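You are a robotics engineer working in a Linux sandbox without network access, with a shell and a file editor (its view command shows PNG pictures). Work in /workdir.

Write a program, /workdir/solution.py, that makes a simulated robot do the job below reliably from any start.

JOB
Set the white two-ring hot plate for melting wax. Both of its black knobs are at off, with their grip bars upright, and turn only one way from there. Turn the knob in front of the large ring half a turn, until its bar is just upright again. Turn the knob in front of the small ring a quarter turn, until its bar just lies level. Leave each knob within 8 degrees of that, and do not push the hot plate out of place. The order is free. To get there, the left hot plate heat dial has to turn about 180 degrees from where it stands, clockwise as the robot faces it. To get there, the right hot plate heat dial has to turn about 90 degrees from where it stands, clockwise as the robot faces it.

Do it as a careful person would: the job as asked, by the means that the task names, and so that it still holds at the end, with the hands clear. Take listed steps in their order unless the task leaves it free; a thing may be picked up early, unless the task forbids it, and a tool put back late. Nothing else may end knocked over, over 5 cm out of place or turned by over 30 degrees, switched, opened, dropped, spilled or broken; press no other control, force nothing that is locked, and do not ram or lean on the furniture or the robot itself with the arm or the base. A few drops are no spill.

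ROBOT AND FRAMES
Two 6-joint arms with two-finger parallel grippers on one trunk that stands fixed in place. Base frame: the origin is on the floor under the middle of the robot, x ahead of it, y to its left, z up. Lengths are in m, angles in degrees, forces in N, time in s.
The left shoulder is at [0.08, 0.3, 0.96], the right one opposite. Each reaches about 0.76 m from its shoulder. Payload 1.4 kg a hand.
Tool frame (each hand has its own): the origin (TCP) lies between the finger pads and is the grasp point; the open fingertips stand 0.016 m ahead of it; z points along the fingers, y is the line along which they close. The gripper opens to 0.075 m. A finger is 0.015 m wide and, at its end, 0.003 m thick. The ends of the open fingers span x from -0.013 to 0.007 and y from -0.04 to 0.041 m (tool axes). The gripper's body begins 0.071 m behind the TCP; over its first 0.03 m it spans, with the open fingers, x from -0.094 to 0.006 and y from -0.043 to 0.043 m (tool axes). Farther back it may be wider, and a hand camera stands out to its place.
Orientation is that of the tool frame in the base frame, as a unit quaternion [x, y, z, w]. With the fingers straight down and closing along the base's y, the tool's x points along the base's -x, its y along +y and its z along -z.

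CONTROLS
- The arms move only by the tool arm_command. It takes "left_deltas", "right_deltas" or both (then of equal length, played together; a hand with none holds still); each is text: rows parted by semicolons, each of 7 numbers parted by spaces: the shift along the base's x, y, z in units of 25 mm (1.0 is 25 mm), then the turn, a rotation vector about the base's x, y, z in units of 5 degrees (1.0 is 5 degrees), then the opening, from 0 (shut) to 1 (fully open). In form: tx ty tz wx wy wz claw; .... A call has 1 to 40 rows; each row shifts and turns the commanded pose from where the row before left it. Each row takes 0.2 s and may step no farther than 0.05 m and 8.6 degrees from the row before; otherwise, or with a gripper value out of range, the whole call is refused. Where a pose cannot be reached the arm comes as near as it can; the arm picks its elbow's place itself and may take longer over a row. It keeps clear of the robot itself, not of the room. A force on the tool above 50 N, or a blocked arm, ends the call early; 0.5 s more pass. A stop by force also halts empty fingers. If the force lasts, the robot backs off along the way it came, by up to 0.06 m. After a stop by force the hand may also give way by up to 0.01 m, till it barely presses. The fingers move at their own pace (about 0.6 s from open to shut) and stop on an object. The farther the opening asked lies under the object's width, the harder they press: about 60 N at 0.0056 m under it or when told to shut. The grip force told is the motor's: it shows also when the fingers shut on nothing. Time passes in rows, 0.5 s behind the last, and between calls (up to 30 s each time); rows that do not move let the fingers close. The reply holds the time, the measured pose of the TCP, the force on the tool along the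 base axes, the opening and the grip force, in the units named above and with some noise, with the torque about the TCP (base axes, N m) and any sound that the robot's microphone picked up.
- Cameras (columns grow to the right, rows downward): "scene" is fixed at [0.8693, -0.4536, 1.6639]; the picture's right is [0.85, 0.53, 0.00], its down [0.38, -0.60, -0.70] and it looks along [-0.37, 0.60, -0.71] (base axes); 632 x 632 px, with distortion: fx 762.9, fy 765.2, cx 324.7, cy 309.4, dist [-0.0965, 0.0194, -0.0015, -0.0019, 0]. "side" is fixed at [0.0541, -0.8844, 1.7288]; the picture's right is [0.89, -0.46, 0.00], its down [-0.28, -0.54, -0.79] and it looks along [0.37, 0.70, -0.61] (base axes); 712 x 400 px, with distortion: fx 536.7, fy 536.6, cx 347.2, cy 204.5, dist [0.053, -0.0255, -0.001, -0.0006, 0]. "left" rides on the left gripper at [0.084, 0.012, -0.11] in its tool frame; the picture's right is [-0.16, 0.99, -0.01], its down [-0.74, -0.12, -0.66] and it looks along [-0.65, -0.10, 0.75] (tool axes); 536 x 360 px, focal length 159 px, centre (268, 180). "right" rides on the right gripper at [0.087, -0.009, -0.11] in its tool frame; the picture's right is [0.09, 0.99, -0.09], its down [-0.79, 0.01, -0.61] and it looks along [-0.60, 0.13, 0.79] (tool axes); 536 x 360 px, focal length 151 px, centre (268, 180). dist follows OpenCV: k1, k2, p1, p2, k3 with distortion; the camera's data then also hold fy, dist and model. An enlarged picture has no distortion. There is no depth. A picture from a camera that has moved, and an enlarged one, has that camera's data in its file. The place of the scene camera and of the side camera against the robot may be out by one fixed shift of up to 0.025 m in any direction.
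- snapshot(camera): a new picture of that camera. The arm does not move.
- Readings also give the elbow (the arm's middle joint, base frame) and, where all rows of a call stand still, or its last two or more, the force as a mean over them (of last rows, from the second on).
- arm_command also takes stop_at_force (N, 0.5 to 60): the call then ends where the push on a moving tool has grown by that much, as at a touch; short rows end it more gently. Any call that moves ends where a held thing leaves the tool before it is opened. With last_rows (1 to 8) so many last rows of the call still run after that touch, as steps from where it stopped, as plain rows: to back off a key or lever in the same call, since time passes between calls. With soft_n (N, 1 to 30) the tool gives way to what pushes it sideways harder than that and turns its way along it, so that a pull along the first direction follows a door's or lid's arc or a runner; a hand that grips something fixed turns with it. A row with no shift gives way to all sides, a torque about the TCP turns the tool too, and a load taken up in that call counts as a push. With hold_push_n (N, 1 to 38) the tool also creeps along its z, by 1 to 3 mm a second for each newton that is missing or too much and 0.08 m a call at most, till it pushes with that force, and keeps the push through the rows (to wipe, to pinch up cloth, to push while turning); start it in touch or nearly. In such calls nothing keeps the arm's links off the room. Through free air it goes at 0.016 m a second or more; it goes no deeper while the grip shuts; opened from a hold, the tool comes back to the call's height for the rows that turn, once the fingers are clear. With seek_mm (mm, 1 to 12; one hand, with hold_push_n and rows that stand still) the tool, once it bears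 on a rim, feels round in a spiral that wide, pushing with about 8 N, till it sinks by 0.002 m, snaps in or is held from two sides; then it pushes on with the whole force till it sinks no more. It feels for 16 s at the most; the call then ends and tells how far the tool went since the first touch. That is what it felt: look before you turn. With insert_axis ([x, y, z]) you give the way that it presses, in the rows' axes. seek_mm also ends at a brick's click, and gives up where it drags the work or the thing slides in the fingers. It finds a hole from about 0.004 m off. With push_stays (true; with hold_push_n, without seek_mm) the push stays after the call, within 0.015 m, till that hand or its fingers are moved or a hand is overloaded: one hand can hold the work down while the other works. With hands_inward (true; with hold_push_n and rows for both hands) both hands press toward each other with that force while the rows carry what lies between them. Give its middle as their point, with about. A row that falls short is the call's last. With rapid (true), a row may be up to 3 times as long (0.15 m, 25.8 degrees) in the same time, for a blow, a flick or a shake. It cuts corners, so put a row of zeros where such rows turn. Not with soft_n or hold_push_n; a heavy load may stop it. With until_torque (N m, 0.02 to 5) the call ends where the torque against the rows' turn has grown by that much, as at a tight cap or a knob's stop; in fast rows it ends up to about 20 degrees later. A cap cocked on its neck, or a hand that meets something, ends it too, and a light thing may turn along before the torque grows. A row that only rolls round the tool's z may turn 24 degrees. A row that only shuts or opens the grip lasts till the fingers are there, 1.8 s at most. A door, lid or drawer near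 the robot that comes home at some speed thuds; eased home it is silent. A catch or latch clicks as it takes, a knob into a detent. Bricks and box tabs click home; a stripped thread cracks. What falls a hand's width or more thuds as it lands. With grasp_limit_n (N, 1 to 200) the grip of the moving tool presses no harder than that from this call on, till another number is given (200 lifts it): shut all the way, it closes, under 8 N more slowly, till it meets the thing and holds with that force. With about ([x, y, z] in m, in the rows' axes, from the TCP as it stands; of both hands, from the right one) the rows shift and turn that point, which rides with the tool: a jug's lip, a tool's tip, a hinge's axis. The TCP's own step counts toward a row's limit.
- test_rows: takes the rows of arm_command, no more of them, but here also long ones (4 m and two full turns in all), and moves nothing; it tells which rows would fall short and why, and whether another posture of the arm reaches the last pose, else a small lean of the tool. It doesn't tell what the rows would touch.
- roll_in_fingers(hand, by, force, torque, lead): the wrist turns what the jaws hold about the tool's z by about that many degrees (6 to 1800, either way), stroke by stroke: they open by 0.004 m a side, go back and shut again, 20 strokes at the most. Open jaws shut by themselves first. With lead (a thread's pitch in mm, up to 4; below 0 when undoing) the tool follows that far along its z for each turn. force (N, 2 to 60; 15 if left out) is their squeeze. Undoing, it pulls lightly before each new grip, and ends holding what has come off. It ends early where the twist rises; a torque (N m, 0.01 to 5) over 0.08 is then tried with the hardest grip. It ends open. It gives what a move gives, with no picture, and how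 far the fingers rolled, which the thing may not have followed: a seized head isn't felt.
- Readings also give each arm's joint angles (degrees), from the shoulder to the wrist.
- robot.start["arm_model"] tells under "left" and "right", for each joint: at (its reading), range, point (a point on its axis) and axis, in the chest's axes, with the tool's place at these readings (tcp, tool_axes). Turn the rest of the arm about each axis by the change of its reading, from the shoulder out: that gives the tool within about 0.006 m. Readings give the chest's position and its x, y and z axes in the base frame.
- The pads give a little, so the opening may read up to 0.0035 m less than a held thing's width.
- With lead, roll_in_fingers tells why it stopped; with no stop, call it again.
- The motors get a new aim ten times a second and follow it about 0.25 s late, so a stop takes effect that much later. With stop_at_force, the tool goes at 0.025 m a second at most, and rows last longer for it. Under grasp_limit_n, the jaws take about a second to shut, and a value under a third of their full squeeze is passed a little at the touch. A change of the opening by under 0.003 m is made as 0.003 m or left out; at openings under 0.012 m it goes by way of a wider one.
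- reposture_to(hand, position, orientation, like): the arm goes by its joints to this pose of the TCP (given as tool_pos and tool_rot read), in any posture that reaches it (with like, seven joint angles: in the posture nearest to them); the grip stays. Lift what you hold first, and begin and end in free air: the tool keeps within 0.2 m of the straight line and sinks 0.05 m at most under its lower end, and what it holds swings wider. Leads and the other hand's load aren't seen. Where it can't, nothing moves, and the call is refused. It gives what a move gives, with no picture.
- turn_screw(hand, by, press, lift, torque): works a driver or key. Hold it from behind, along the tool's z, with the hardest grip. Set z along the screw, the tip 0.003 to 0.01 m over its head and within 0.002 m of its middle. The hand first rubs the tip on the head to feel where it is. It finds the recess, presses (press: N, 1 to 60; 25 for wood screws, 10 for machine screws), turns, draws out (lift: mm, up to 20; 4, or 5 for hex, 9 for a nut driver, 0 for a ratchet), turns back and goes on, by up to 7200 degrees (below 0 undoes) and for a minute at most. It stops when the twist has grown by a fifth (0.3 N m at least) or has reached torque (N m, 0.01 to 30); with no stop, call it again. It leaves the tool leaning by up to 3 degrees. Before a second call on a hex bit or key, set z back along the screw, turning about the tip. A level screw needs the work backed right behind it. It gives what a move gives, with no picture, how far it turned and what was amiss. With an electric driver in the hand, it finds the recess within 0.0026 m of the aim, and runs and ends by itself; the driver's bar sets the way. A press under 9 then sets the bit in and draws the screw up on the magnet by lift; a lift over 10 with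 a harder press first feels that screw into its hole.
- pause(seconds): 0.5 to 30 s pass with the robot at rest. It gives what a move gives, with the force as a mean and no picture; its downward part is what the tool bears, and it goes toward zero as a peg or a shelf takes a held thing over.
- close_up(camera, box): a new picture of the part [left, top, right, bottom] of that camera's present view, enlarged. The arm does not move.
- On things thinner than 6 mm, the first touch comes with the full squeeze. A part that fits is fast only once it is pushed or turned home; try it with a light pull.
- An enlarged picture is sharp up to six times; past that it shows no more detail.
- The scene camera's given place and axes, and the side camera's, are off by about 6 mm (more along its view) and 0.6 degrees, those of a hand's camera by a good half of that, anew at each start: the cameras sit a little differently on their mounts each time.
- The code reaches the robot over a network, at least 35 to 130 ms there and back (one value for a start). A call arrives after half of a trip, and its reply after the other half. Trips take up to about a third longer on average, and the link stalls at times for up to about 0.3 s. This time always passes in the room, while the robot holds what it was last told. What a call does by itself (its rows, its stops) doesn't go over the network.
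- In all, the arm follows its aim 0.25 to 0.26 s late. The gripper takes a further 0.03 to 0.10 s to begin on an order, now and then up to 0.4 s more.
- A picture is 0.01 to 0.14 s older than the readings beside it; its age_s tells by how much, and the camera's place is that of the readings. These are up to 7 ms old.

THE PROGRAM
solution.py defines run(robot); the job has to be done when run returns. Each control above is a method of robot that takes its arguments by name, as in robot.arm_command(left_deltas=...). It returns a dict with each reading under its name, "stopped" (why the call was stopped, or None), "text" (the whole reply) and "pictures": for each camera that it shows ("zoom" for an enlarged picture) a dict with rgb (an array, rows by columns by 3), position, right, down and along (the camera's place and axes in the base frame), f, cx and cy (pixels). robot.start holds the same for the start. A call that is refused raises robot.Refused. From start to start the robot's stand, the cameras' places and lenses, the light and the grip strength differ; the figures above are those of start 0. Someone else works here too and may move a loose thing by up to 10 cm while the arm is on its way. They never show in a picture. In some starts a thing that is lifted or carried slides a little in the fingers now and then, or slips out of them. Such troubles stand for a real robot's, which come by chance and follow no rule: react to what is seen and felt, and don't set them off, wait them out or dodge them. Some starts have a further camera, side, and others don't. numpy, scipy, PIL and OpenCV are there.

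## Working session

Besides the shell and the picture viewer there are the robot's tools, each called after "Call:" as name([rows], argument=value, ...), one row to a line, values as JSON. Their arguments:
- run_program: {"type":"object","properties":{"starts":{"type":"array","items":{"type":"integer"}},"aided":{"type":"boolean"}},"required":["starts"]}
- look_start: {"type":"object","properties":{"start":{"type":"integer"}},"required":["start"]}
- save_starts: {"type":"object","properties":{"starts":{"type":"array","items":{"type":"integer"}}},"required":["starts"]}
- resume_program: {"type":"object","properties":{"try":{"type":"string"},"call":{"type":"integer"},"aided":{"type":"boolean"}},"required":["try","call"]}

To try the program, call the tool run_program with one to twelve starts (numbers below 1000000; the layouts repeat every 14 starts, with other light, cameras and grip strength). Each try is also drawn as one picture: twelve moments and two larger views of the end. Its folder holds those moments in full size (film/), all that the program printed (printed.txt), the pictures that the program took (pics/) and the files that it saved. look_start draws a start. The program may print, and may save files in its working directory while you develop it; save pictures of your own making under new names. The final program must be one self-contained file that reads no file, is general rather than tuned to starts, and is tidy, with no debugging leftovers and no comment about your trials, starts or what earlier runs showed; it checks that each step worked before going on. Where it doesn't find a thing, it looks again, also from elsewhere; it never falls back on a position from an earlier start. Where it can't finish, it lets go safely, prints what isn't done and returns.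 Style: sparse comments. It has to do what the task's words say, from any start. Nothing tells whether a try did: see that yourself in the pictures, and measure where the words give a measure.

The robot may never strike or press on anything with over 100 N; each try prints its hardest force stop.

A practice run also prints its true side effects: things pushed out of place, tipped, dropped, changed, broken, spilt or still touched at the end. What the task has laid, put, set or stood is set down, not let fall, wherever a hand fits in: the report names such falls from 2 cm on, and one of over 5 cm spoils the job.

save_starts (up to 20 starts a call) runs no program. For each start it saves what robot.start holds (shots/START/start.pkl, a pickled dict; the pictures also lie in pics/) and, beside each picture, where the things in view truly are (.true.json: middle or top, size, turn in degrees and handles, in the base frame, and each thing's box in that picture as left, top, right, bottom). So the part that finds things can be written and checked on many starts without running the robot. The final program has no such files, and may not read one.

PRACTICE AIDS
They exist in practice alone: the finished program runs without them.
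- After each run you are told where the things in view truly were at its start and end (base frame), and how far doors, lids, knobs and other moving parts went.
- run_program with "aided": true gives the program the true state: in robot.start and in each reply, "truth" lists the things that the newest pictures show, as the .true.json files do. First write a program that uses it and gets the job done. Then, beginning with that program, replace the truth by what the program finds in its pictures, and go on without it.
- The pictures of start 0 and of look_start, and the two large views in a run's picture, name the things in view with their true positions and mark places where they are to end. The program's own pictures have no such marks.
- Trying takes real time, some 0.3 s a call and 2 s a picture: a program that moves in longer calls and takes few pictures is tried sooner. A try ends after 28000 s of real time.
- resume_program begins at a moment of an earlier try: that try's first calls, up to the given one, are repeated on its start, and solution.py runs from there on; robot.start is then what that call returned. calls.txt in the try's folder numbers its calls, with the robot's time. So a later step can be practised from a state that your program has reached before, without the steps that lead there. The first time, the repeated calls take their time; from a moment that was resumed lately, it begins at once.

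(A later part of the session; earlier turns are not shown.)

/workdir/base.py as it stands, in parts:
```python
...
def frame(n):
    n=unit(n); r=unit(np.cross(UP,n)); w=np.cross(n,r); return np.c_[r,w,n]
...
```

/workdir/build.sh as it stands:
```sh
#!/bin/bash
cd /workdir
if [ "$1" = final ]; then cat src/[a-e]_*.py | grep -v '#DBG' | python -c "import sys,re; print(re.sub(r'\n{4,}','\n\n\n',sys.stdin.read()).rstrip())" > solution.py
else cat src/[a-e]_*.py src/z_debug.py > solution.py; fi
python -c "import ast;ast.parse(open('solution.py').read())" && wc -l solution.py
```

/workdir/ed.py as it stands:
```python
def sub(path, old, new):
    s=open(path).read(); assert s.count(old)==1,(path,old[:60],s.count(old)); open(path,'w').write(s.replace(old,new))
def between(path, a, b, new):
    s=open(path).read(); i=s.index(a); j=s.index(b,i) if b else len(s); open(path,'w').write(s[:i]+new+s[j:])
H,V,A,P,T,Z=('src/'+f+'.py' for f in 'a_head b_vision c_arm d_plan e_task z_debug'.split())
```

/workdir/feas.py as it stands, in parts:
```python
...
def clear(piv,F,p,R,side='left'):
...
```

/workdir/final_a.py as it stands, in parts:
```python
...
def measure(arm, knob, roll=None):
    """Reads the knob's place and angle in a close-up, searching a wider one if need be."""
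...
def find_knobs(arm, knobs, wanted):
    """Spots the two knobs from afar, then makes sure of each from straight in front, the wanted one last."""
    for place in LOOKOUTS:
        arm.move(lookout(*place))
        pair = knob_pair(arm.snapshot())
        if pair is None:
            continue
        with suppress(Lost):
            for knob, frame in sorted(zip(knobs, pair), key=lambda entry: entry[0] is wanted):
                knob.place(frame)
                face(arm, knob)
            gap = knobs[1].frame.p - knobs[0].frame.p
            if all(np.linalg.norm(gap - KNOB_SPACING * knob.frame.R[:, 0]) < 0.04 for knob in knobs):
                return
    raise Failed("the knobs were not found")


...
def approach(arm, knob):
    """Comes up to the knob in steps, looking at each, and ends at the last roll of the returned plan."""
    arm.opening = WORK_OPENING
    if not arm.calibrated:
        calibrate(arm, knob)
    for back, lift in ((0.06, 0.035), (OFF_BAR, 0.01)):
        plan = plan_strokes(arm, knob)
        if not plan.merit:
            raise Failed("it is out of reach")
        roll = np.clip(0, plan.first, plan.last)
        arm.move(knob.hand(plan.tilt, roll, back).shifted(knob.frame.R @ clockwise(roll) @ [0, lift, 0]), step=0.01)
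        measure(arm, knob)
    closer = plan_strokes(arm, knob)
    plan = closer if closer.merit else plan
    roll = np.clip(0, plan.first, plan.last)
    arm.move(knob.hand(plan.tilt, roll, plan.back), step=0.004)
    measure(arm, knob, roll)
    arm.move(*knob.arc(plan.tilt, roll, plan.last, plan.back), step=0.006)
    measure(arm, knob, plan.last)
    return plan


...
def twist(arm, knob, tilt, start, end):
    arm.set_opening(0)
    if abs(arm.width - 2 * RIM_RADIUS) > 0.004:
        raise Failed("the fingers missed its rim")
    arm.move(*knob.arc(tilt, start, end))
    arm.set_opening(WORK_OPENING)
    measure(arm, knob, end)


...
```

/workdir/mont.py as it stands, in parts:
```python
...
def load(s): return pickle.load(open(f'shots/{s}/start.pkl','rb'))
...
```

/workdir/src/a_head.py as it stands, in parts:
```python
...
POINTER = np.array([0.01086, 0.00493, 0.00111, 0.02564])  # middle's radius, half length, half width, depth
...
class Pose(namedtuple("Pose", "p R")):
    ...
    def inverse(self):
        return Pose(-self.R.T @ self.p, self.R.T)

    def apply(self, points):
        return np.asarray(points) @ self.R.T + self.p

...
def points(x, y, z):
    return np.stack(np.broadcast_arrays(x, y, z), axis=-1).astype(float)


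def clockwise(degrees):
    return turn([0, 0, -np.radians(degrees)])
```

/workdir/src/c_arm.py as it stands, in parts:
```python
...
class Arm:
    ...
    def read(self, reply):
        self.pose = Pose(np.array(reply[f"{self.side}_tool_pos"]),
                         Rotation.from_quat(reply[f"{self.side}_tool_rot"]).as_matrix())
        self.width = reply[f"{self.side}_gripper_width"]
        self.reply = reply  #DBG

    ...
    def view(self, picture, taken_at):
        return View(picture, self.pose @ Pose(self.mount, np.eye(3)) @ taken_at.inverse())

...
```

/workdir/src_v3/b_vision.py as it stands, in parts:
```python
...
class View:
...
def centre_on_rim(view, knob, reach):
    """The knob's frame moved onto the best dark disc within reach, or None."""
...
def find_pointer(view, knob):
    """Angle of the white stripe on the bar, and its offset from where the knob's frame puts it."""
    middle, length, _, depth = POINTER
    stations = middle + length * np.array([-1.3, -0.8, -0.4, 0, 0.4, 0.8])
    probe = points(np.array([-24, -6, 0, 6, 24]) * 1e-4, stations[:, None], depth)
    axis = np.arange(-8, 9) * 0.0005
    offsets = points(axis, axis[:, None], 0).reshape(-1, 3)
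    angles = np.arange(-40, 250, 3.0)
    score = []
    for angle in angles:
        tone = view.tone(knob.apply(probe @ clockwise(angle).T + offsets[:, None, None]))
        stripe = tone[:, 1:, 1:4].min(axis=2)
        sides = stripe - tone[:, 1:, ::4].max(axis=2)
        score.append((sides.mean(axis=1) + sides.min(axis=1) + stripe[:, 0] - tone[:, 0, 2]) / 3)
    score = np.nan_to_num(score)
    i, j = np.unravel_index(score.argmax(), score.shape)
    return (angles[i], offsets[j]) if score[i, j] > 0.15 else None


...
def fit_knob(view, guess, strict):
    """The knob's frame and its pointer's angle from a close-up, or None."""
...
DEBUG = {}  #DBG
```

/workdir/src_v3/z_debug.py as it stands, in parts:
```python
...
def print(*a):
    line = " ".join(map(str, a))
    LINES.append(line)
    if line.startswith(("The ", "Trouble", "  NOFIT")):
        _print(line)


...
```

View /workdir/v/lost1.png

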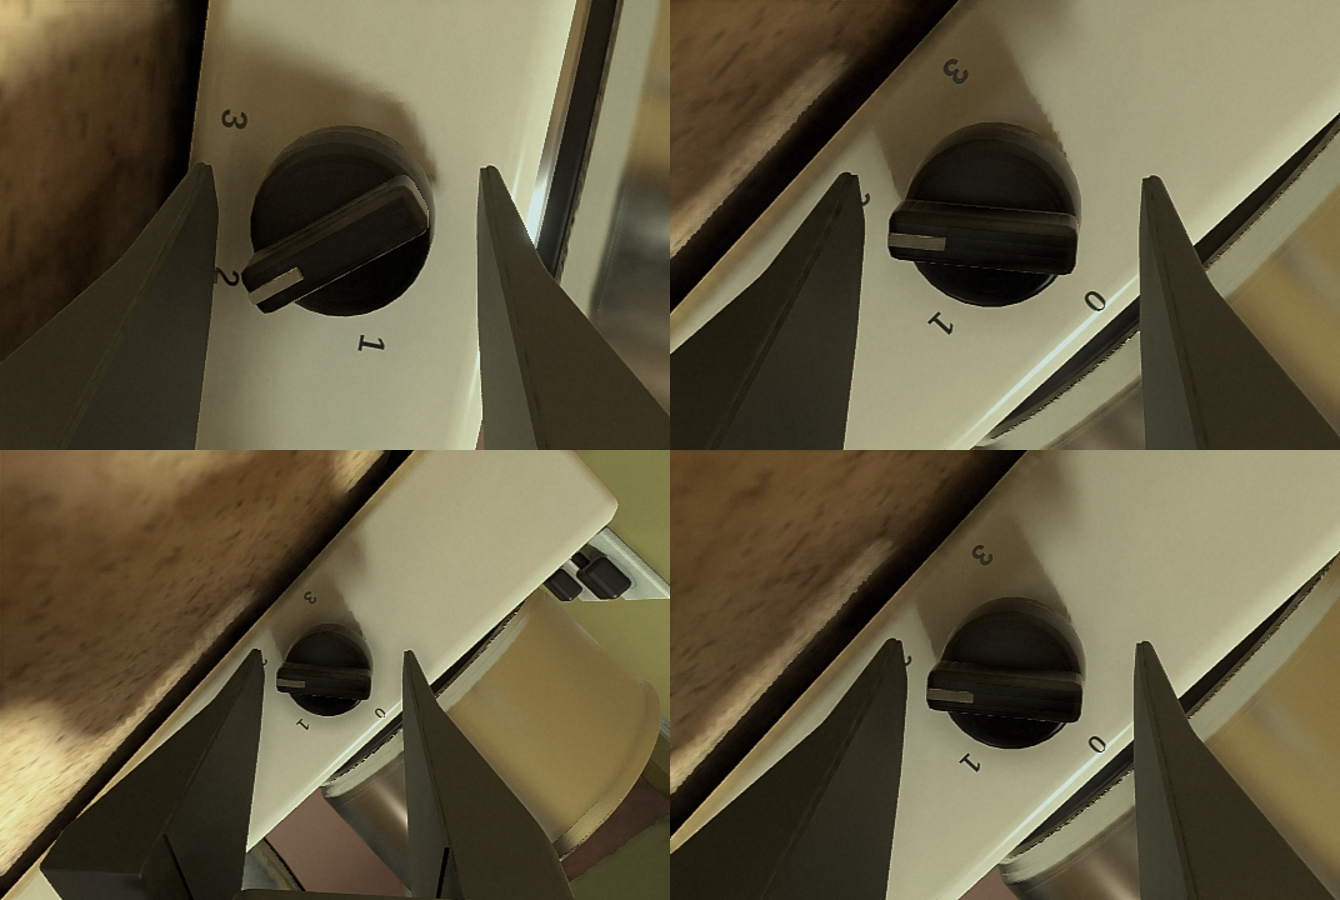

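```bash
cd /workdir && cat runs/020_start31500/pics/079_zoom.json | tr -d ' \n' | cut -c1-600; echo; cat > t20.py <<'E'
# replays the fits of a run's close-ups from its saved pictures
import glob,json,sys
from PIL import Image
exec(''.join(open('src/'+f).read() for f in ('a_head.py','b_vision.py')))
def pic(f):
    d=json.load(open(f[:-4]+'.json')); d['rgb']=np.array(Image.open(f).convert('RGB')); return d
I=Pose(np.zeros(3),np.eye(3))
if __name__=='__main__':
    import base
    TT={t['name']:t for f in glob.glob('shots/0/pics/*.true.json') for t in json.load(open(f))['things']}
    t=TT['left hot plate heat dial']; g=Pose(np.array(t['pivot']),base.frame(t['axis']))
    for n in (69,71,77,79,81):
        f=f'runs/020_start31500/pics/{n:03d}_zoom.png'
        try: v=View(pic(f),I)
        except FileNotFoundError: continue
        DEBUG.clear(); k=centre_on_rim(v,g,0.03); print(n,k and np.round((k.p-g.p)@g.R*1e3,1),k and find_pointer(v,k))
        r=fit_knob(v,g,False); print('   ',r and r[1],DEBUG.get('counts'),[len(m[0]) for m in DEBUG.get('marks',[])])
        if r and n<79: g=r[0]
E
python t20.py
```

```text
{"position":[0.6156,0.2597,0.9591],"right":[0.3038,0.6624,0.6848],"down":[-0.1585,-0.6735,0.7219],"along":[0.9394,-0.3278,-0.0997],"f":671.7,"cx":272.3,"cy":143.1,"age_s":0.039}

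69 [-6.2 -6.7 -5.7] (np.float64(104.0), array([0.    , 0.0005, 0.    ]))
    104.54017284206076 (np.int64(28), np.int64(23), np.int64(21), np.int64(6)) [28, 23, 21, 6]
71 [-2.   2.6  2.7] (np.float64(104.0), array([0., 0., 0.]))
    104.2251855234819 (np.int64(28), np.int64(23), np.int64(22), np.int64(6)) [28, 23, 22, 6]
77 [ 6.9 -3.4 -8.1] (np.float64(137.0), array([-0.001,  0.   ,  0.   ]))
    137.89046586590467 (np.int64(28), np.int64(23), np.int64(8), np.int64(3)) [28, 23, 9, 4]
79 [-4.4 -0.3  3. ] (np.float64(140.0), array([0.001 , 0.0005, 0.    ]))
    141.03606738323325 (np.int64(27), np.int64(23), np.int64(21), np.int64(6)) [28, 23, 21, 6]
81 [-3.8  0.3  3. ] (np.float64(38.0), array([0.0025, 0.004 , 0.    ]))
    None (np.int64(26), np.int64(0), np.int64(25), np.int64(6)) [26, 0, 25, 6]
```

```bash
cd /workdir && cat > t21.py <<'E'
from t20 import *
import base
TT={t['name']:t for f in glob.glob('shots/0/pics/*.true.json') for t in json.load(open(f))['things']}
t=TT['left hot plate heat dial']; g=Pose(np.array(t['pivot']),base.frame(t['axis']))
V_=lambda n:View(pic(f'runs/020_start31500/pics/{n:03d}_zoom.png'),I)
g=fit_knob(V_(71),g,True)[0]; g=fit_knob(V_(77),g,True)[0]
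def sc(view,knob):
    middle, length, _, depth = POINTER
    stations = middle + length * np.array([-1.3, -0.8, -0.4, 0, 0.4, 0.8])
    probe = points(np.array([-24, -6, 0, 6, 24]) * 1e-4, stations[:, None], depth)
    axis = np.arange(-8, 9) * 0.0005
    offsets = points(axis, axis[:, None], 0).reshape(-1, 3)
    o=[]
    for angle in np.arange(-40, 250, 3.0):
        tone = view.tone(knob.apply(probe @ clockwise(angle).T + offsets[:, None, None]))
        stripe = tone[:, 1:, 1:4].min(axis=2)
        sides = stripe - tone[:, 1:, ::4].max(axis=2)
        s=np.nan_to_num((sides.mean(axis=1) + sides.min(axis=1) + stripe[:, 0] - tone[:, 0, 2]) / 3); j=s.argmax(); o.append((round(s[j],2),angle,offsets[j],np.round(np.exp(tone[j])-8).astype(int).tolist()))
    for x in sorted(o,key=lambda x:-x[0])[:2]+[x for x in o if x[1] in(38,140)]: print('  ',*x)
for n in(79,81):
    v=V_(n); print(n); sc(v,centre_on_rim(v,g,.03))
E
python t21.py
```

```text
79
   0.81 140.0 [0.001  0.0005 0.    ] [[12, 20, 19, 20, 23], [13, 60, 63, 67, 26], [11, 63, 64, 64, 28], [18, 60, 62, 61, 25], [12, 64, 63, 63, 25], [7, 59, 59, 64, 9]]
   0.8 137.0 [0.0005 0.0005 0.    ] [[12, 20, 19, 21, 24], [13, 58, 65, 67, 26], [11, 63, 66, 66, 28], [14, 61, 62, 61, 24], [12, 66, 64, 64, 22], [9, 62, 61, 61, 10]]
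   0.77 38.0 [0.003 0.004 0.   ] [[4, 4, 6, 6, 11], [139, 136, 139, 141, 141], [144, 145, 144, 145, 145], [151, 151, 151, 150, 152], [159, 158, 157, 156, 155], [160, 160, 160, 160, 158]]
   0.81 140.0 [0.001  0.0005 0.    ] [[12, 20, 19, 20, 23], [13, 60, 63, 67, 26], [11, 63, 64, 64, 28], [18, 60, 62, 61, 25], [12, 64, 63, 63, 25], [7, 59, 59, 64, 9]]
81
   0.76 38.0 [0.0025 0.004  0.    ] [[4, 5, 6, 7, 11], [130, 129, 129, 130, 131], [140, 142, 141, 140, 143], [151, 151, 152, 151, 152], [158, 158, 157, 157, 159], [162, 162, 162, 162, 161]]
   0.75 35.0 [0.0025 0.004  0.    ] [[4, 5, 5, 6, 11], [128, 125, 129, 130, 131], [140, 140, 142, 141, 143], [149, 150, 151, 151, 153], [158, 159, 158, 157, 157], [162, 161, 162, 162, 161]]
   0.76 38.0 [0.0025 0.004  0.    ] [[4, 5, 6, 7, 11], [130, 129, 129, 130, 131], [140, 142, 141, 140, 143], [151, 151, 152, 151, 152], [158, 158, 157, 157, 159], [162, 162, 162, 162, 161]]
   0.72 140.0 [0.0005 0.001  0.    ] [[14, 17, 19, 21, 23], [14, 56, 59, 57, 24], [13, 61, 58, 54, 26], [15, 53, 55, 53, 23], [16, 56, 58, 56, 21], [12, 54, 55, 54, 18]]
```

```bash
cd /workdir && cp src/b_vision.py /tmp/old_vision.py && python - <<'E'
from ed import *
sub(V,'''        score.append((sides.mean(axis=1) + sides.min(axis=1) + stripe[:, 0] - tone[:, 0, 2]) / 3)
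''','''        end = np.minimum(stripe[:, 0] - tone[:, 0, 2], 1.5 * sides.mean(axis=1))
        score.append((sides.mean(axis=1) + sides.min(axis=1) + end) / 3)
''')
E
cat > t22.py <<'E'
# fits of all recorded close-ups, plain and degraded
import pickle,glob,sys,os
from multiprocessing import Pool
exec(open('src/a_head.py').read()+open(os.environ.get('VIS','src/b_vision.py')).read())
cv2.setNumThreads(1)
def job(r):
    out=[]
    for i,e in enumerate(pickle.load(open(r,'rb'))):
        if e['roll']=='mount' or not e['truth'] or i%int(os.environ.get('EVERY',1)): continue
        rng=np.random.default_rng(i); o=[]
        for mode in range(3):
            p=dict(e['picture']); im=p['rgb'].astype(np.float32)
            if mode==1: im=255*(im/255)**1.5+rng.normal(0,4,im.shape)
            if mode==2: im=cv2.GaussianBlur(im,(0,0),1.5)*0.7+15+rng.normal(0,3,im.shape)
            p['rgb']=np.clip(im,0,255).astype(np.uint8)
            v=View(p,Pose(*e['tool'])@Pose(e['mount'],np.eye(3))@Pose(*e['read']).inverse())
            DEBUG.clear(); f=fit_knob(v,Pose(*e['guess']),e['roll'] is not None)
            o.append((f[1]-(210-e['truth']['now']),np.linalg.norm(f[0].p-e['fit'][0][0])*1e3 if e['fit'] else 0) if f else (np.nan,np.nan))
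            if not f and mode==0: print(r,i,DEBUG.get('counts'))
        out.append((r[5:-9],i,e['roll'] is not None,o))
    return out
if __name__=='__main__':
    R=sum(Pool().map(job,sorted(sum((glob.glob(f'runs/{a}*/data.pkl') for a in sys.argv[1:]),[])),1),[])
    for strict in(False,True):
        S=[r for r in R if r[2]==strict]; A=np.array([r[3] for r in S])
        for m in range(3): print('strict',strict,'mode',m,len(A),'fail',np.isnan(A[:,m,0]).sum(),'ang,pos 50/99/100',np.round(np.nanpercentile(abs(A[:,m]),[50,99,100],axis=0),1).T.tolist(),[f'{s[0]}:{s[1]}' for s,a in zip(S,A) if np.isnan(a[m,0])][:6])
E
nproc; time OMP_NUM_THREADS=1 EVERY=2 python t22.py 016 017 018
```

```text
2
strict False mode 0 126 fail 0 ang,pos 50/99/100 [[0.4, 4.5, 8.7], [0.0, 0.0, 0.0]] []
strict False mode 1 126 fail 0 ang,pos 50/99/100 [[0.5, 5.8, 8.5], [0.1, 7.8, 8.9]] []
strict False mode 2 126 fail 0 ang,pos 50/99/100 [[0.4, 4.1, 6.0], [0.2, 8.1, 9.2]] []
strict True mode 0 346 fail 0 ang,pos 50/99/100 [[0.5, 2.1, 2.8], [0.0, 0.0, 0.0]] []
strict True mode 1 346 fail 1 ang,pos 50/99/100 [[0.4, 2.1, 2.7], [0.1, 1.1, 1.5]] ['018_start1036:16']
strict True mode 2 346 fail 1 ang,pos 50/99/100 [[0.6, 2.6, 3.3], [0.3, 1.6, 5.5]] ['016_start98:16']
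real	2m24.101s
user	4m29.009s
sys	0m1.651s
```

```bash
cd /workdir && python t20.py | tail -2; python - <<'E'
import re,glob,numpy as np
R=[]
for f in glob.glob('runs/01[6-9]*/log.txt'):
    for l in open(f):
        m=re.search(r'SEEN (\d+) (\w+) roll (\S+) angle (\S+).*\((\d+), (\d+), (\d+), (\d+)\)',l)
        if m and m[3]!='None': R.append((float(m[3]),int(m[5]),int(m[6]),int(m[7])+2*int(m[8]),m[2]=='left'))
R=np.array(R)
for left in(1,0):
  for a,b in((-61,-40),(-40,0),(0,42),(42,60),(60,81)):
    S=R[(R[:,0]>=a)&(R[:,0]<b)&(R[:,4]==left)]
    if len(S): print(left,a,b,len(S),'rim,stripe,refs min/5%',np.percentile(S[:,1:4],[0,5],axis=0).T.tolist())
E
```

```text
81 [-3.8  0.3  3. ] (np.float64(143.0), array([0.001, 0.001, 0.   ]))
    140.6917655968276 (np.int64(26), np.int64(23), np.int64(25), np.int64(6)) [26, 23, 25, 6]
1 -40 0 159 rim,stripe,refs min/5% [[35.0, 37.0], [23.0, 23.0], [29.0, 32.0]]
1 0 42 106 rim,stripe,refs min/5% [[34.0, 37.0], [23.0, 23.0], [29.0, 33.0]]
1 42 60 162 rim,stripe,refs min/5% [[22.0, 24.0], [21.0, 23.0], [12.0, 29.0]]
1 60 81 47 rim,stripe,refs min/5% [[22.0, 24.0], [23.0, 23.0], [9.0, 9.600000000000001]]
0 -61 -40 109 rim,stripe,refs min/5% [[36.0, 37.0], [22.0, 23.0], [16.0, 21.4]]
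0 -40 0 93 rim,stripe,refs min/5% [[34.0, 36.0], [21.0, 22.6], [26.0, 29.0]]
0 0 42 38 rim,stripe,refs min/5% [[37.0, 38.0], [21.0, 21.0], [35.0, 36.0]]
0 42 60 88 rim,stripe,refs min/5% [[34.0, 37.35], [22.0, 23.0], [25.0, 30.35]]
0 60 81 25 rim,stripe,refs min/5% [[36.0, 37.2], [21.0, 22.2], [15.0, 17.2]]
```

```bash
cd /workdir && python - <<'E'
from ed import *
sub(T,'''    measure(arm, knob, plan.last)
''','''    with suppress(Lost):
        measure(arm, knob, plan.last)
''')
sub(T,'''    measure(arm, knob, end)
''','''    knob.angle += end - start
    with suppress(Lost):  # if the fingers hide the panel's marks here, the next look checks the stroke
        measure(arm, knob, end)
''')
E
./build.sh final; md5sum solution.py; cp solution.py final_b.py; diff final_a.py final_b.py; python -c "print([s%14 for s in (47012,47026,47040,47054,47068,47082,47024,47025,47022,47016,47021,47013)])"
```

```text
716 solution.py
0d0e24ccbb28d534a743b8ba9b4bf780  solution.py
213c213,214
<         score.append((sides.mean(axis=1) + sides.min(axis=1) + stripe[:, 0] - tone[:, 0, 2]) / 3)
---
>         end = np.minimum(stripe[:, 0] - tone[:, 0, 2], 1.5 * sides.mean(axis=1))
>         score.append((sides.mean(axis=1) + sides.min(axis=1) + end) / 3)
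612c613,614
<     measure(arm, knob, plan.last)
---
>     with suppress(Lost):
>         measure(arm, knob, plan.last)
640c642,644
<     measure(arm, knob, end)
---
>     knob.angle += end - start
>     with suppress(Lost):  # if the fingers hide the panel's marks here, the next look checks the stroke
>         measure(arm, knob, end)
[0, 0, 0, 0, 0, 0, 12, 13, 10, 4, 9, 1]
```

Call:
run_program(starts=[47012,47026,47040,47054,47068,47082,47024,47025,47022,47016,47021,47013])

```text
start 47012: the program ran to its end; ended at 247 s after 162 calls; force stops 0; side effects: none; picture: runs/021_start47012/film.png
truly, at the start (base frame, m): left hot plate heat dial middle [0.756, 0.195, 0.955], turned to 210.0 degrees (shut 210.0, open 0.0); right hot plate heat dial middle [0.732, -0.033, 0.955], turned to 210.0 degrees (shut 210.0, open 0.0); trivet middle [0.499, -0.165, 0.92], turned -135.0 degrees; kettle base cord middle [0.578, 0.35, 0.942]; kettle base middle [0.563, 0.163, 0.923], turned -96.0 degrees; kettle base plug middle [0.588, 0.402, 1.061], turned -6.0 degrees; kettle middle [0.481, -0.612, 1.009], turned -96.0 degrees; kitchen scale tare button middle [0.667, -0.318, 0.93], slid to -0.0 (shut 0.0, open 0.002); kettle lid middle [0.485, -0.584, 1.11], turned to -0.0 degrees (shut 0.0, open 82.0); left glassware cupboard door middle [0.404, -0.334, 0.492], turned to 0.0 degrees (shut 0.0, open 94.0); top craft drawer unit drawer middle [0.649, 0.106, 0.777], slid to 0.0 (shut 0.0, open 0.475); scallop shell middle [0.663, -0.513, 0.921], turned -92.0 degrees; cockle shell middle [0.649, -0.576, 0.923], turned -80.0 degrees
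truly, at the end (base frame, m): left hot plate heat dial middle [0.756, 0.195, 0.955], turned to 29.5 degrees (shut 210.0, open 0.0); right hot plate heat dial middle [0.732, -0.033, 0.955], turned to 119.4 degrees (shut 210.0, open 0.0); trivet middle [0.499, -0.165, 0.92], turned -135.0 degrees; kettle base middle [0.562, 0.164, 0.923], turned -96.0 degrees; kettle base plug middle [0.588, 0.402, 1.061], turned -6.0 degrees; kettle base cord middle [0.578, 0.35, 0.942]; kitchen scale tare button middle [0.667, -0.318, 0.93], slid to -0.0 (shut 0.0, open 0.002); kettle lid middle [0.485, -0.584, 1.11], turned to -0.0 degrees (shut 0.0, open 82.0); kitchen scale middle [0.758, -0.272, 0.92], turned -96.0 degrees; kettle middle [0.481, -0.612, 1.009], turned -96.0 degrees; top craft drawer unit drawer middle [0.649, 0.106, 0.777], slid to 0.0 (shut 0.0, open 0.475); scallop shell middle [0.663, -0.513, 0.921], turned -92.0 degrees; cube of soft wax middle [0.784, -0.406, 0.924]
truly, parts that move: left hot plate heat dial turns from 210 (shut) to 0 (open) degrees: 210 at the start, 29.5 to 210 on the way, 29.5 at the end; right hot plate heat dial turns from 210 (shut) to 0 (open) degrees: 210 at the start, 119.4 to 210 on the way, 119.4 at the end; kitchen scale tare button slides from 0 (shut) to 2 (open) mm: -0 at the start, -0 to -0 on the way, -0 at the end; kettle lid turns from 0 (shut) to 82 (open) degrees: -0 at the start, -0 to -0 on the way, -0 at the end; left glassware cupboard door turns from 0 (shut) to 94 (open) degrees: 0 at the start, 0 to 0 on the way, 0 at the end; top craft drawer unit drawer slides from 0 (shut) to 475 (open) mm: 0 at the start, 0 to 0 on the way, 0 at the end; second craft drawer unit drawer slides from 0 (shut) to 475 (open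) mm: 0 at the start, 0 to 0 on the way, 0 at the end; desk fan speed dial turns from 0 (shut) to 120 (open) degrees: 0 at the start, 0 to 0 on the way, 0 at the end
The left knob is turned by 180 degrees.
The right knob is turned by 90 degrees.

start 47026: the program ran to its end; ended at 254 s after 170 calls; force stops 0; side effects: none; picture: runs/021_start47026/film.png
truly, at the start (base frame, m): left hot plate heat dial middle [0.756, 0.195, 0.955], turned to 210.0 degrees (shut 210.0, open 0.0); right hot plate heat dial middle [0.732, -0.033, 0.955], turned to 210.0 degrees (shut 210.0, open 0.0); trivet middle [0.499, -0.165, 0.92], turned -135.0 degrees; kettle base cord middle [0.578, 0.35, 0.942]; kettle base middle [0.563, 0.163, 0.923], turned -96.0 degrees; kettle base plug middle [0.588, 0.402, 1.061], turned -6.0 degrees; kettle middle [0.481, -0.612, 1.009], turned -96.0 degrees; kitchen scale tare button middle [0.667, -0.318, 0.93], slid to -0.0 (shut 0.0, open 0.002); kettle lid middle [0.485, -0.584, 1.11], turned to -0.0 degrees (shut 0.0, open 82.0); left glassware cupboard door middle [0.404, -0.334, 0.492], turned to 0.0 degrees (shut 0.0, open 94.0); top craft drawer unit drawer middle [0.649, 0.106, 0.777], slid to 0.0 (shut 0.0, open 0.475); scallop shell middle [0.663, -0.513, 0.921], turned -92.0 degrees; cockle shell middle [0.649, -0.576, 0.923], turned -80.0 degrees
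truly, at the end (base frame, m): left hot plate heat dial middle [0.756, 0.195, 0.955], turned to 31.3 degrees (shut 210.0, open 0.0); right hot plate heat dial middle [0.732, -0.033, 0.955], turned to 121.4 degrees (shut 210.0, open 0.0); trivet middle [0.499, -0.165, 0.92], turned -135.0 degrees; kettle base middle [0.563, 0.163, 0.923], turned -96.0 degrees; kettle base plug middle [0.588, 0.402, 1.061], turned -6.0 degrees; kettle base cord middle [0.578, 0.35, 0.942]; kitchen scale tare button middle [0.667, -0.318, 0.93], slid to -0.0 (shut 0.0, open 0.002); kettle lid middle [0.485, -0.584, 1.11], turned to -0.0 degrees (shut 0.0, open 82.0); kitchen scale middle [0.758, -0.272, 0.92], turned -96.0 degrees; kettle middle [0.481, -0.612, 1.009], turned -96.0 degrees; top craft drawer unit drawer middle [0.649, 0.106, 0.777], slid to 0.0 (shut 0.0, open 0.475); scallop shell middle [0.663, -0.513, 0.921], turned -92.0 degrees; cube of soft wax middle [0.784, -0.406, 0.924]; small dish middle [0.783, -0.421, 0.92], turned -96.0 degrees; whelk shell middle [0.722, -0.517, 0.927], turned -57.0 degrees
truly, parts that move: left hot plate heat dial turns from 210 (shut) to 0 (open) degrees: 210 at the start, 31.3 to 210 on the way, 31.3 at the end; right hot plate heat dial turns from 210 (shut) to 0 (open) degrees: 210 at the start, 121.4 to 210 on the way, 121.4 at the end; kitchen scale tare button slides from 0 (shut) to 2 (open) mm: -0 at the start, -0 to -0 on the way, -0 at the end; kettle lid turns from 0 (shut) to 82 (open) degrees: -0 at the start, -0 to -0 on the way, -0 at the end; left glassware cupboard door turns from 0 (shut) to 94 (open) degrees: 0 at the start, 0 to 0 on the way, 0 at the end; top craft drawer unit drawer slides from 0 (shut) to 475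 (open) mm: 0 at the start, 0 to 0 on the way, 0 at the end; second craft drawer unit drawer slides from 0 (shut) to 475 (open) mm: 0 at the start, 0 to 0 on the way, 0 at the end; desk fan speed dial turns from 0 (shut) to 120 (open) degrees: 0 at the start, 0 to 0 on the way, 0 at the end
The left knob is turned by 179 degrees.
The right knob is turned by 89 degrees.

start 47040: the program ran to its end; ended at 268 s after 170 calls; force stops 0; side effects: none; picture: runs/021_start47040/film.png
truly, at the start (base frame, m): left hot plate heat dial middle [0.756, 0.195, 0.955], turned to 210.0 degrees (shut 210.0, open 0.0); right hot plate heat dial middle [0.732, -0.033, 0.955], turned to 210.0 degrees (shut 210.0, open 0.0); trivet middle [0.499, -0.165, 0.92], turned -135.0 degrees; kettle base cord middle [0.578, 0.35, 0.942]; kettle base middle [0.563, 0.163, 0.923], turned -96.0 degrees; kettle base plug middle [0.588, 0.402, 1.061], turned -6.0 degrees; kettle middle [0.481, -0.612, 1.009], turned -96.0 degrees; left glassware cupboard door middle [0.404, -0.334, 0.492], turned to 0.0 degrees (shut 0.0, open 94.0); top craft drawer unit drawer middle [0.649, 0.106, 0.777], slid to 0.0 (shut 0.0, open 0.475); cockle shell middle [0.649, -0.576, 0.923], turned -80.0 degrees
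truly, at the end (base frame, m): left hot plate heat dial middle [0.756, 0.195, 0.955], turned to 30.2 degrees (shut 210.0, open 0.0); right hot plate heat dial middle [0.732, -0.033, 0.955], turned to 121.9 degrees (shut 210.0, open 0.0); trivet middle [0.499, -0.165, 0.92], turned -135.0 degrees; kettle base middle [0.562, 0.164, 0.923], turned -96.0 degrees; kettle base plug middle [0.588, 0.402, 1.061], turned -6.0 degrees; kettle base cord middle [0.577, 0.351, 0.942]; kitchen scale tare button middle [0.667, -0.318, 0.93], slid to -0.0 (shut 0.0, open 0.002); kitchen scale middle [0.758, -0.272, 0.92], turned -96.0 degrees; kettle middle [0.481, -0.612, 1.009], turned -96.0 degrees; scallop shell middle [0.663, -0.513, 0.921], turned -92.0 degrees; cube of soft wax middle [0.784, -0.406, 0.924]
truly, parts that move: left hot plate heat dial turns from 210 (shut) to 0 (open) degrees: 210 at the start, 30.2 to 210 on the way, 30.2 at the end; right hot plate heat dial turns from 210 (shut) to 0 (open) degrees: 210 at the start, 121.9 to 210 on the way, 121.9 at the end; left glassware cupboard door turns from 0 (shut) to 94 (open) degrees: 0 at the start, 0 to 0 on the way, 0 at the end; top craft drawer unit drawer slides from 0 (shut) to 475 (open) mm: 0 at the start, 0 to 0 on the way, 0 at the end; kitchen scale tare button slides from 0 (shut) to 2 (open) mm: -0 at the start, -0 to -0 on the way, -0 at the end; second craft drawer unit drawer slides from 0 (shut) to 475 (open) mm: 0 at the start, 0 to 0 on the way, 0 at the end; desk fan speed dial turns from 0 (shut) to 120 (open) degrees: 0 at the start, 0 to 0 on the way, 0 at the end
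The left knob is turned by 180 degrees.
The right knob is turned by 88 degrees.

start 47054: the program ran to its end; ended at 292 s after 190 calls; force stops 0; side effects: none; picture: runs/021_start47054/film.png
truly, at the start (base frame, m): left hot plate heat dial middle [0.756, 0.195, 0.955], turned to 210.0 degrees (shut 210.0, open 0.0); right hot plate heat dial middle [0.732, -0.033, 0.955], turned to 210.0 degrees (shut 210.0, open 0.0); trivet middle [0.499, -0.165, 0.92], turned -135.0 degrees; kettle base cord middle [0.578, 0.35, 0.942]; kettle base middle [0.563, 0.163, 0.923], turned -96.0 degrees; kettle base plug middle [0.588, 0.402, 1.061], turned -6.0 degrees; kettle middle [0.481, -0.612, 1.009], turned -96.0 degrees; kitchen scale tare button middle [0.667, -0.318, 0.93], slid to -0.0 (shut 0.0, open 0.002); kettle lid middle [0.485, -0.584, 1.11], turned to -0.0 degrees (shut 0.0, open 82.0); left glassware cupboard door middle [0.404, -0.334, 0.492], turned to 0.0 degrees (shut 0.0, open 94.0); top craft drawer unit drawer middle [0.649, 0.106, 0.777], slid to 0.0 (shut 0.0, open 0.475); scallop shell middle [0.663, -0.513, 0.921], turned -92.0 degrees; cockle shell middle [0.649, -0.576, 0.923], turned -80.0 degrees
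truly, at the end (base frame, m): left hot plate heat dial middle [0.756, 0.195, 0.955], turned to 29.6 degrees (shut 210.0, open 0.0); right hot plate heat dial middle [0.732, -0.033, 0.955], turned to 121.3 degrees (shut 210.0, open 0.0); trivet middle [0.499, -0.165, 0.92], turned -135.0 degrees; kettle base middle [0.563, 0.163, 0.923], turned -96.0 degrees; kettle base plug middle [0.588, 0.402, 1.061], turned -6.0 degrees; kettle base cord middle [0.578, 0.35, 0.942]; kitchen scale tare button middle [0.667, -0.318, 0.93], slid to -0.0 (shut 0.0, open 0.002); kettle lid middle [0.485, -0.584, 1.11], turned to -0.0 degrees (shut 0.0, open 82.0); kitchen scale middle [0.758, -0.272, 0.92], turned -96.0 degrees; kettle middle [0.481, -0.612, 1.009], turned -96.0 degrees; scallop shell middle [0.663, -0.513, 0.921], turned -92.0 degrees; top craft drawer unit drawer middle [0.649, 0.106, 0.777], slid to 0.0 (shut 0.0, open 0.475); cube of soft wax middle [0.784, -0.406, 0.924]
truly, parts that move: left hot plate heat dial turns from 210 (shut) to 0 (open) degrees: 210 at the start, 28.3 to 210 on the way, 29.6 at the end; right hot plate heat dial turns from 210 (shut) to 0 (open) degrees: 210 at the start, 121.3 to 210 on the way, 121.3 at the end; kitchen scale tare button slides from 0 (shut) to 2 (open) mm: -0 at the start, -0 to -0 on the way, -0 at the end; kettle lid turns from 0 (shut) to 82 (open) degrees: -0 at the start, -0 to -0 on the way, -0 at the end; left glassware cupboard door turns from 0 (shut) to 94 (open) degrees: 0 at the start, 0 to 0 on the way, 0 at the end; top craft drawer unit drawer slides from 0 (shut) to 475 (open) mm: 0 at the start, 0 to 0 on the way, 0 at the end; second craft drawer unit drawer slides from 0 (shut) to 475 (open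) mm: 0 at the start, 0 to 0 on the way, 0 at the end; desk fan speed dial turns from 0 (shut) to 120 (open) degrees: 0 at the start, 0 to 0 on the way, 0 at the end
Trouble with the left knob: it stands at 174 degrees.
The left knob is turned by 179 degrees.
The right knob is turned by 89 degrees.

start 47068: the program ran to its end; ended at 249 s after 166 calls; force stops 0; side effects: none; picture: runs/021_start47068/film.png
truly, at the start (base frame, m): left hot plate heat dial middle [0.756, 0.195, 0.955], turned to 210.0 degrees (shut 210.0, open 0.0); right hot plate heat dial middle [0.732, -0.033, 0.955], turned to 210.0 degrees (shut 210.0, open 0.0); trivet middle [0.499, -0.165, 0.92], turned -135.0 degrees; kettle base cord middle [0.578, 0.35, 0.942]; kettle base middle [0.563, 0.163, 0.923], turned -96.0 degrees; kettle base plug middle [0.588, 0.402, 1.061], turned -6.0 degrees; kettle middle [0.481, -0.612, 1.009], turned -96.0 degrees; kitchen scale tare button middle [0.667, -0.318, 0.93], slid to -0.0 (shut 0.0, open 0.002); kettle lid middle [0.485, -0.584, 1.11], turned to -0.0 degrees (shut 0.0, open 82.0); left glassware cupboard door middle [0.404, -0.334, 0.492], turned to 0.0 degrees (shut 0.0, open 94.0); top craft drawer unit drawer middle [0.649, 0.106, 0.777], slid to 0.0 (shut 0.0, open 0.475); scallop shell middle [0.663, -0.513, 0.921], turned -92.0 degrees; cockle shell middle [0.649, -0.576, 0.923], turned -80.0 degrees
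truly, at the end (base frame, m): left hot plate heat dial middle [0.756, 0.195, 0.955], turned to 30.6 degrees (shut 210.0, open 0.0); right hot plate heat dial middle [0.732, -0.033, 0.955], turned to 121.0 degrees (shut 210.0, open 0.0); trivet middle [0.499, -0.165, 0.92], turned -135.0 degrees; kettle base middle [0.563, 0.164, 0.923], turned -96.0 degrees; kettle base plug middle [0.588, 0.402, 1.061], turned -6.0 degrees; kettle base cord middle [0.578, 0.35, 0.942]; kitchen scale tare button middle [0.667, -0.318, 0.93], slid to -0.0 (shut 0.0, open 0.002); kettle lid middle [0.485, -0.584, 1.11], turned to -0.0 degrees (shut 0.0, open 82.0); kitchen scale middle [0.758, -0.272, 0.92], turned -96.0 degrees; kettle middle [0.481, -0.612, 1.009], turned -96.0 degrees; top craft drawer unit drawer middle [0.649, 0.106, 0.777], slid to 0.0 (shut 0.0, open 0.475); scallop shell middle [0.663, -0.513, 0.921], turned -92.0 degrees; cube of soft wax middle [0.784, -0.406, 0.924]
truly, parts that move: left hot plate heat dial turns from 210 (shut) to 0 (open) degrees: 210 at the start, 30.6 to 210 on the way, 30.6 at the end; right hot plate heat dial turns from 210 (shut) to 0 (open) degrees: 210 at the start, 121 to 210 on the way, 121 at the end; kitchen scale tare button slides from 0 (shut) to 2 (open) mm: -0 at the start, -0 to -0 on the way, -0 at the end; kettle lid turns from 0 (shut) to 82 (open) degrees: -0 at the start, -0 to -0 on the way, -0 at the end; left glassware cupboard door turns from 0 (shut) to 94 (open) degrees: 0 at the start, 0 to 0 on the way, 0 at the end; top craft drawer unit drawer slides from 0 (shut) to 475 (open) mm: 0 at the start, 0 to 0 on the way, 0 at the end; second craft drawer unit drawer slides from 0 (shut) to 475 (open) mm: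 0 at the start, 0 to 0 on the way, 0 at the end; desk fan speed dial turns from 0 (shut) to 120 (open) degrees: 0 at the start, 0 to 0 on the way, 0 at the end
The left knob is turned by 179 degrees.
The right knob is turned by 89 degrees.

start 47082: the program ran to its end; ended at 260 s after 174 calls; force stops 0; side effects: none; picture: runs/021_start47082/film.png
truly, at the start (base frame, m): left hot plate heat dial middle [0.756, 0.195, 0.955], turned to 210.0 degrees (shut 210.0, open 0.0); right hot plate heat dial middle [0.732, -0.033, 0.955], turned to 210.0 degrees (shut 210.0, open 0.0); trivet middle [0.499, -0.165, 0.92], turned -135.0 degrees; kettle base cord middle [0.578, 0.35, 0.942]; kettle base middle [0.563, 0.163, 0.923], turned -96.0 degrees; kettle base plug middle [0.588, 0.402, 1.061], turned -6.0 degrees; kettle middle [0.481, -0.612, 1.009], turned -96.0 degrees; kitchen scale tare button middle [0.667, -0.318, 0.93], slid to -0.0 (shut 0.0, open 0.002); kettle lid middle [0.485, -0.584, 1.11], turned to -0.0 degrees (shut 0.0, open 82.0); left glassware cupboard door middle [0.404, -0.334, 0.492], turned to 0.0 degrees (shut 0.0, open 94.0); top craft drawer unit drawer middle [0.649, 0.106, 0.777], slid to 0.0 (shut 0.0, open 0.475); scallop shell middle [0.663, -0.513, 0.921], turned -92.0 degrees; cockle shell middle [0.649, -0.576, 0.923], turned -80.0 degrees
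truly, at the end (base frame, m): left hot plate heat dial middle [0.756, 0.195, 0.955], turned to 30.7 degrees (shut 210.0, open 0.0); right hot plate heat dial middle [0.732, -0.033, 0.955], turned to 120.0 degrees (shut 210.0, open 0.0); trivet middle [0.499, -0.165, 0.92], turned -135.0 degrees; kettle base middle [0.563, 0.163, 0.923], turned -96.0 degrees; kettle base plug middle [0.588, 0.402, 1.061], turned -6.0 degrees; kettle base cord middle [0.578, 0.35, 0.942]; kitchen scale tare button middle [0.667, -0.318, 0.93], slid to -0.0 (shut 0.0, open 0.002); kettle lid middle [0.485, -0.584, 1.11], turned to -0.0 degrees (shut 0.0, open 82.0); kitchen scale middle [0.758, -0.272, 0.92], turned -96.0 degrees; kettle middle [0.481, -0.612, 1.009], turned -96.0 degrees; scallop shell middle [0.663, -0.513, 0.921], turned -92.0 degrees; top craft drawer unit drawer middle [0.649, 0.106, 0.777], slid to 0.0 (shut 0.0, open 0.475); cube of soft wax middle [0.784, -0.406, 0.924]
truly, parts that move: left hot plate heat dial turns from 210 (shut) to 0 (open) degrees: 210 at the start, 30.7 to 210 on the way, 30.7 at the end; right hot plate heat dial turns from 210 (shut) to 0 (open) degrees: 210 at the start, 120 to 210 on the way, 120 at the end; kitchen scale tare button slides from 0 (shut) to 2 (open) mm: -0 at the start, -0 to -0 on the way, -0 at the end; kettle lid turns from 0 (shut) to 82 (open) degrees: -0 at the start, -0 to -0 on the way, -0 at the end; left glassware cupboard door turns from 0 (shut) to 94 (open) degrees: 0 at the start, 0 to 0 on the way, 0 at the end; top craft drawer unit drawer slides from 0 (shut) to 475 (open) mm: 0 at the start, 0 to 0 on the way, 0 at the end; second craft drawer unit drawer slides from 0 (shut) to 475 (open) mm: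 0 at the start, 0 to 0 on the way, 0 at the end; desk fan speed dial turns from 0 (shut) to 120 (open) degrees: 0 at the start, 0 to 0 on the way, 0 at the end
The left knob is turned by 179 degrees.
The right knob is turned by 90 degrees.

start 47024: the program ran to its end; ended at 174 s after 105 calls; force stops 0; side effects: none; picture: runs/021_start47024/film.png
truly, at the start (base frame, m): left hot plate heat dial middle [0.682, 0.25, 0.951], turned to 210.0 degrees (shut 210.0, open 0.0); right hot plate heat dial middle [0.678, 0.02, 0.951], turned to 210.0 degrees (shut 210.0, open 0.0); kettle base cord middle [0.492, 0.389, 0.938]; kettle base middle [0.493, 0.201, 0.919], turned -91.0 degrees; kettle switch middle [0.381, -0.6, 0.929], turned to -0.0 degrees (shut 0.0, open 14.0); kettle middle [0.478, -0.578, 1.005], turned -91.0 degrees; kettle base plug middle [0.497, 0.441, 1.057], turned -1.0 degrees; top craft drawer unit drawer middle [0.584, 0.152, 0.773], slid to 0.0 (shut 0.0, open 0.475); kettle lid middle [0.479, -0.55, 1.106], turned to -0.0 degrees (shut 0.0, open 82.0); kitchen scale tare button middle [0.638, -0.27, 0.926], slid to -0.0 (shut 0.0, open 0.002); scallop shell middle [0.648, -0.459, 0.917], turned -87.0 degrees; cockle shell middle [0.638, -0.527, 0.918], turned -75.0 degrees; trivet middle [0.523, -0.062, 0.916], turned -80.0 degrees; whelk shell middle [0.638, -0.578, 0.921], turned 63.0 degrees; left glassware cupboard door middle [0.377, -0.308, 0.488], turned to 0.0 degrees (shut 0.0, open 94.0); second craft drawer unit drawer middle [0.584, 0.152, 0.621], slid to 0.0 (shut 0.0, open 0.475)
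truly, at the end (base frame, m): left hot plate heat dial middle [0.682, 0.25, 0.951], turned to 28.7 degrees (shut 210.0, open 0.0); right hot plate heat dial middle [0.678, 0.02, 0.951], turned to 119.5 degrees (shut 210.0, open 0.0); kettle base middle [0.493, 0.201, 0.919], turned -91.0 degrees; kettle base plug middle [0.497, 0.441, 1.057], turned -1.0 degrees; kettle base cord middle [0.492, 0.389, 0.938]; kettle switch middle [0.381, -0.6, 0.929], turned to -0.0 degrees (shut 0.0, open 14.0); kettle middle [0.478, -0.578, 1.005], turned -91.0 degrees; kettle lid middle [0.479, -0.55, 1.106], turned to -0.0 degrees (shut 0.0, open 82.0); trivet middle [0.523, -0.062, 0.916], turned -80.0 degrees; top craft drawer unit drawer middle [0.584, 0.152, 0.773], slid to 0.0 (shut 0.0, open 0.475); kitchen scale tare button middle [0.638, -0.27, 0.926], slid to -0.0 (shut 0.0, open 0.002); scallop shell middle [0.648, -0.459, 0.917], turned -87.0 degrees; cockle shell middle [0.638, -0.527, 0.918], turned -75.0 degrees; whelk shell middle [0.638, -0.578, 0.921], turned 63.0 degrees; left glassware cupboard door middle [0.377, -0.308, 0.488], turned to 0.0 degrees (shut 0.0, open 94.0); whelk shell middle [0.71, -0.458, 0.922], turned -52.0 degrees
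truly, parts that move: left hot plate heat dial turns from 210 (shut) to 0 (open) degrees: 210 at the start, 28.7 to 210 on the way, 28.7 at the end; right hot plate heat dial turns from 210 (shut) to 0 (open) degrees: 210 at the start, 119.5 to 210 on the way, 119.5 at the end; kettle switch turns from 0 (shut) to 14 (open) degrees: -0 at the start, -0 to -0 on the way, -0 at the end; top craft drawer unit drawer slides from 0 (shut) to 475 (open) mm: 0 at the start, 0 to 0 on the way, 0 at the end; kettle lid turns from 0 (shut) to 82 (open) degrees: -0 at the start, -0 to -0 on the way, -0 at the end; kitchen scale tare button slides from 0 (shut) to 2 (open) mm: -0 at the start, -0 to -0 on the way, -0 at the end; left glassware cupboard door turns from 0 (shut) to 94 (open) degrees: 0 at the start, 0 to 0 on the way, 0 at the end; second craft drawer unit drawer slides from 0 (shut) to 475 (open) mm: 0 at the start, 0 to 0 on the way, 0 at the end
The left knob is turned by 182 degrees.
The right knob is turned by 90 degrees.

start 47025: the program ran to its end; ended at 182 s after 107 calls; force stops 0; side effects: none; picture: runs/021_start47025/film.png
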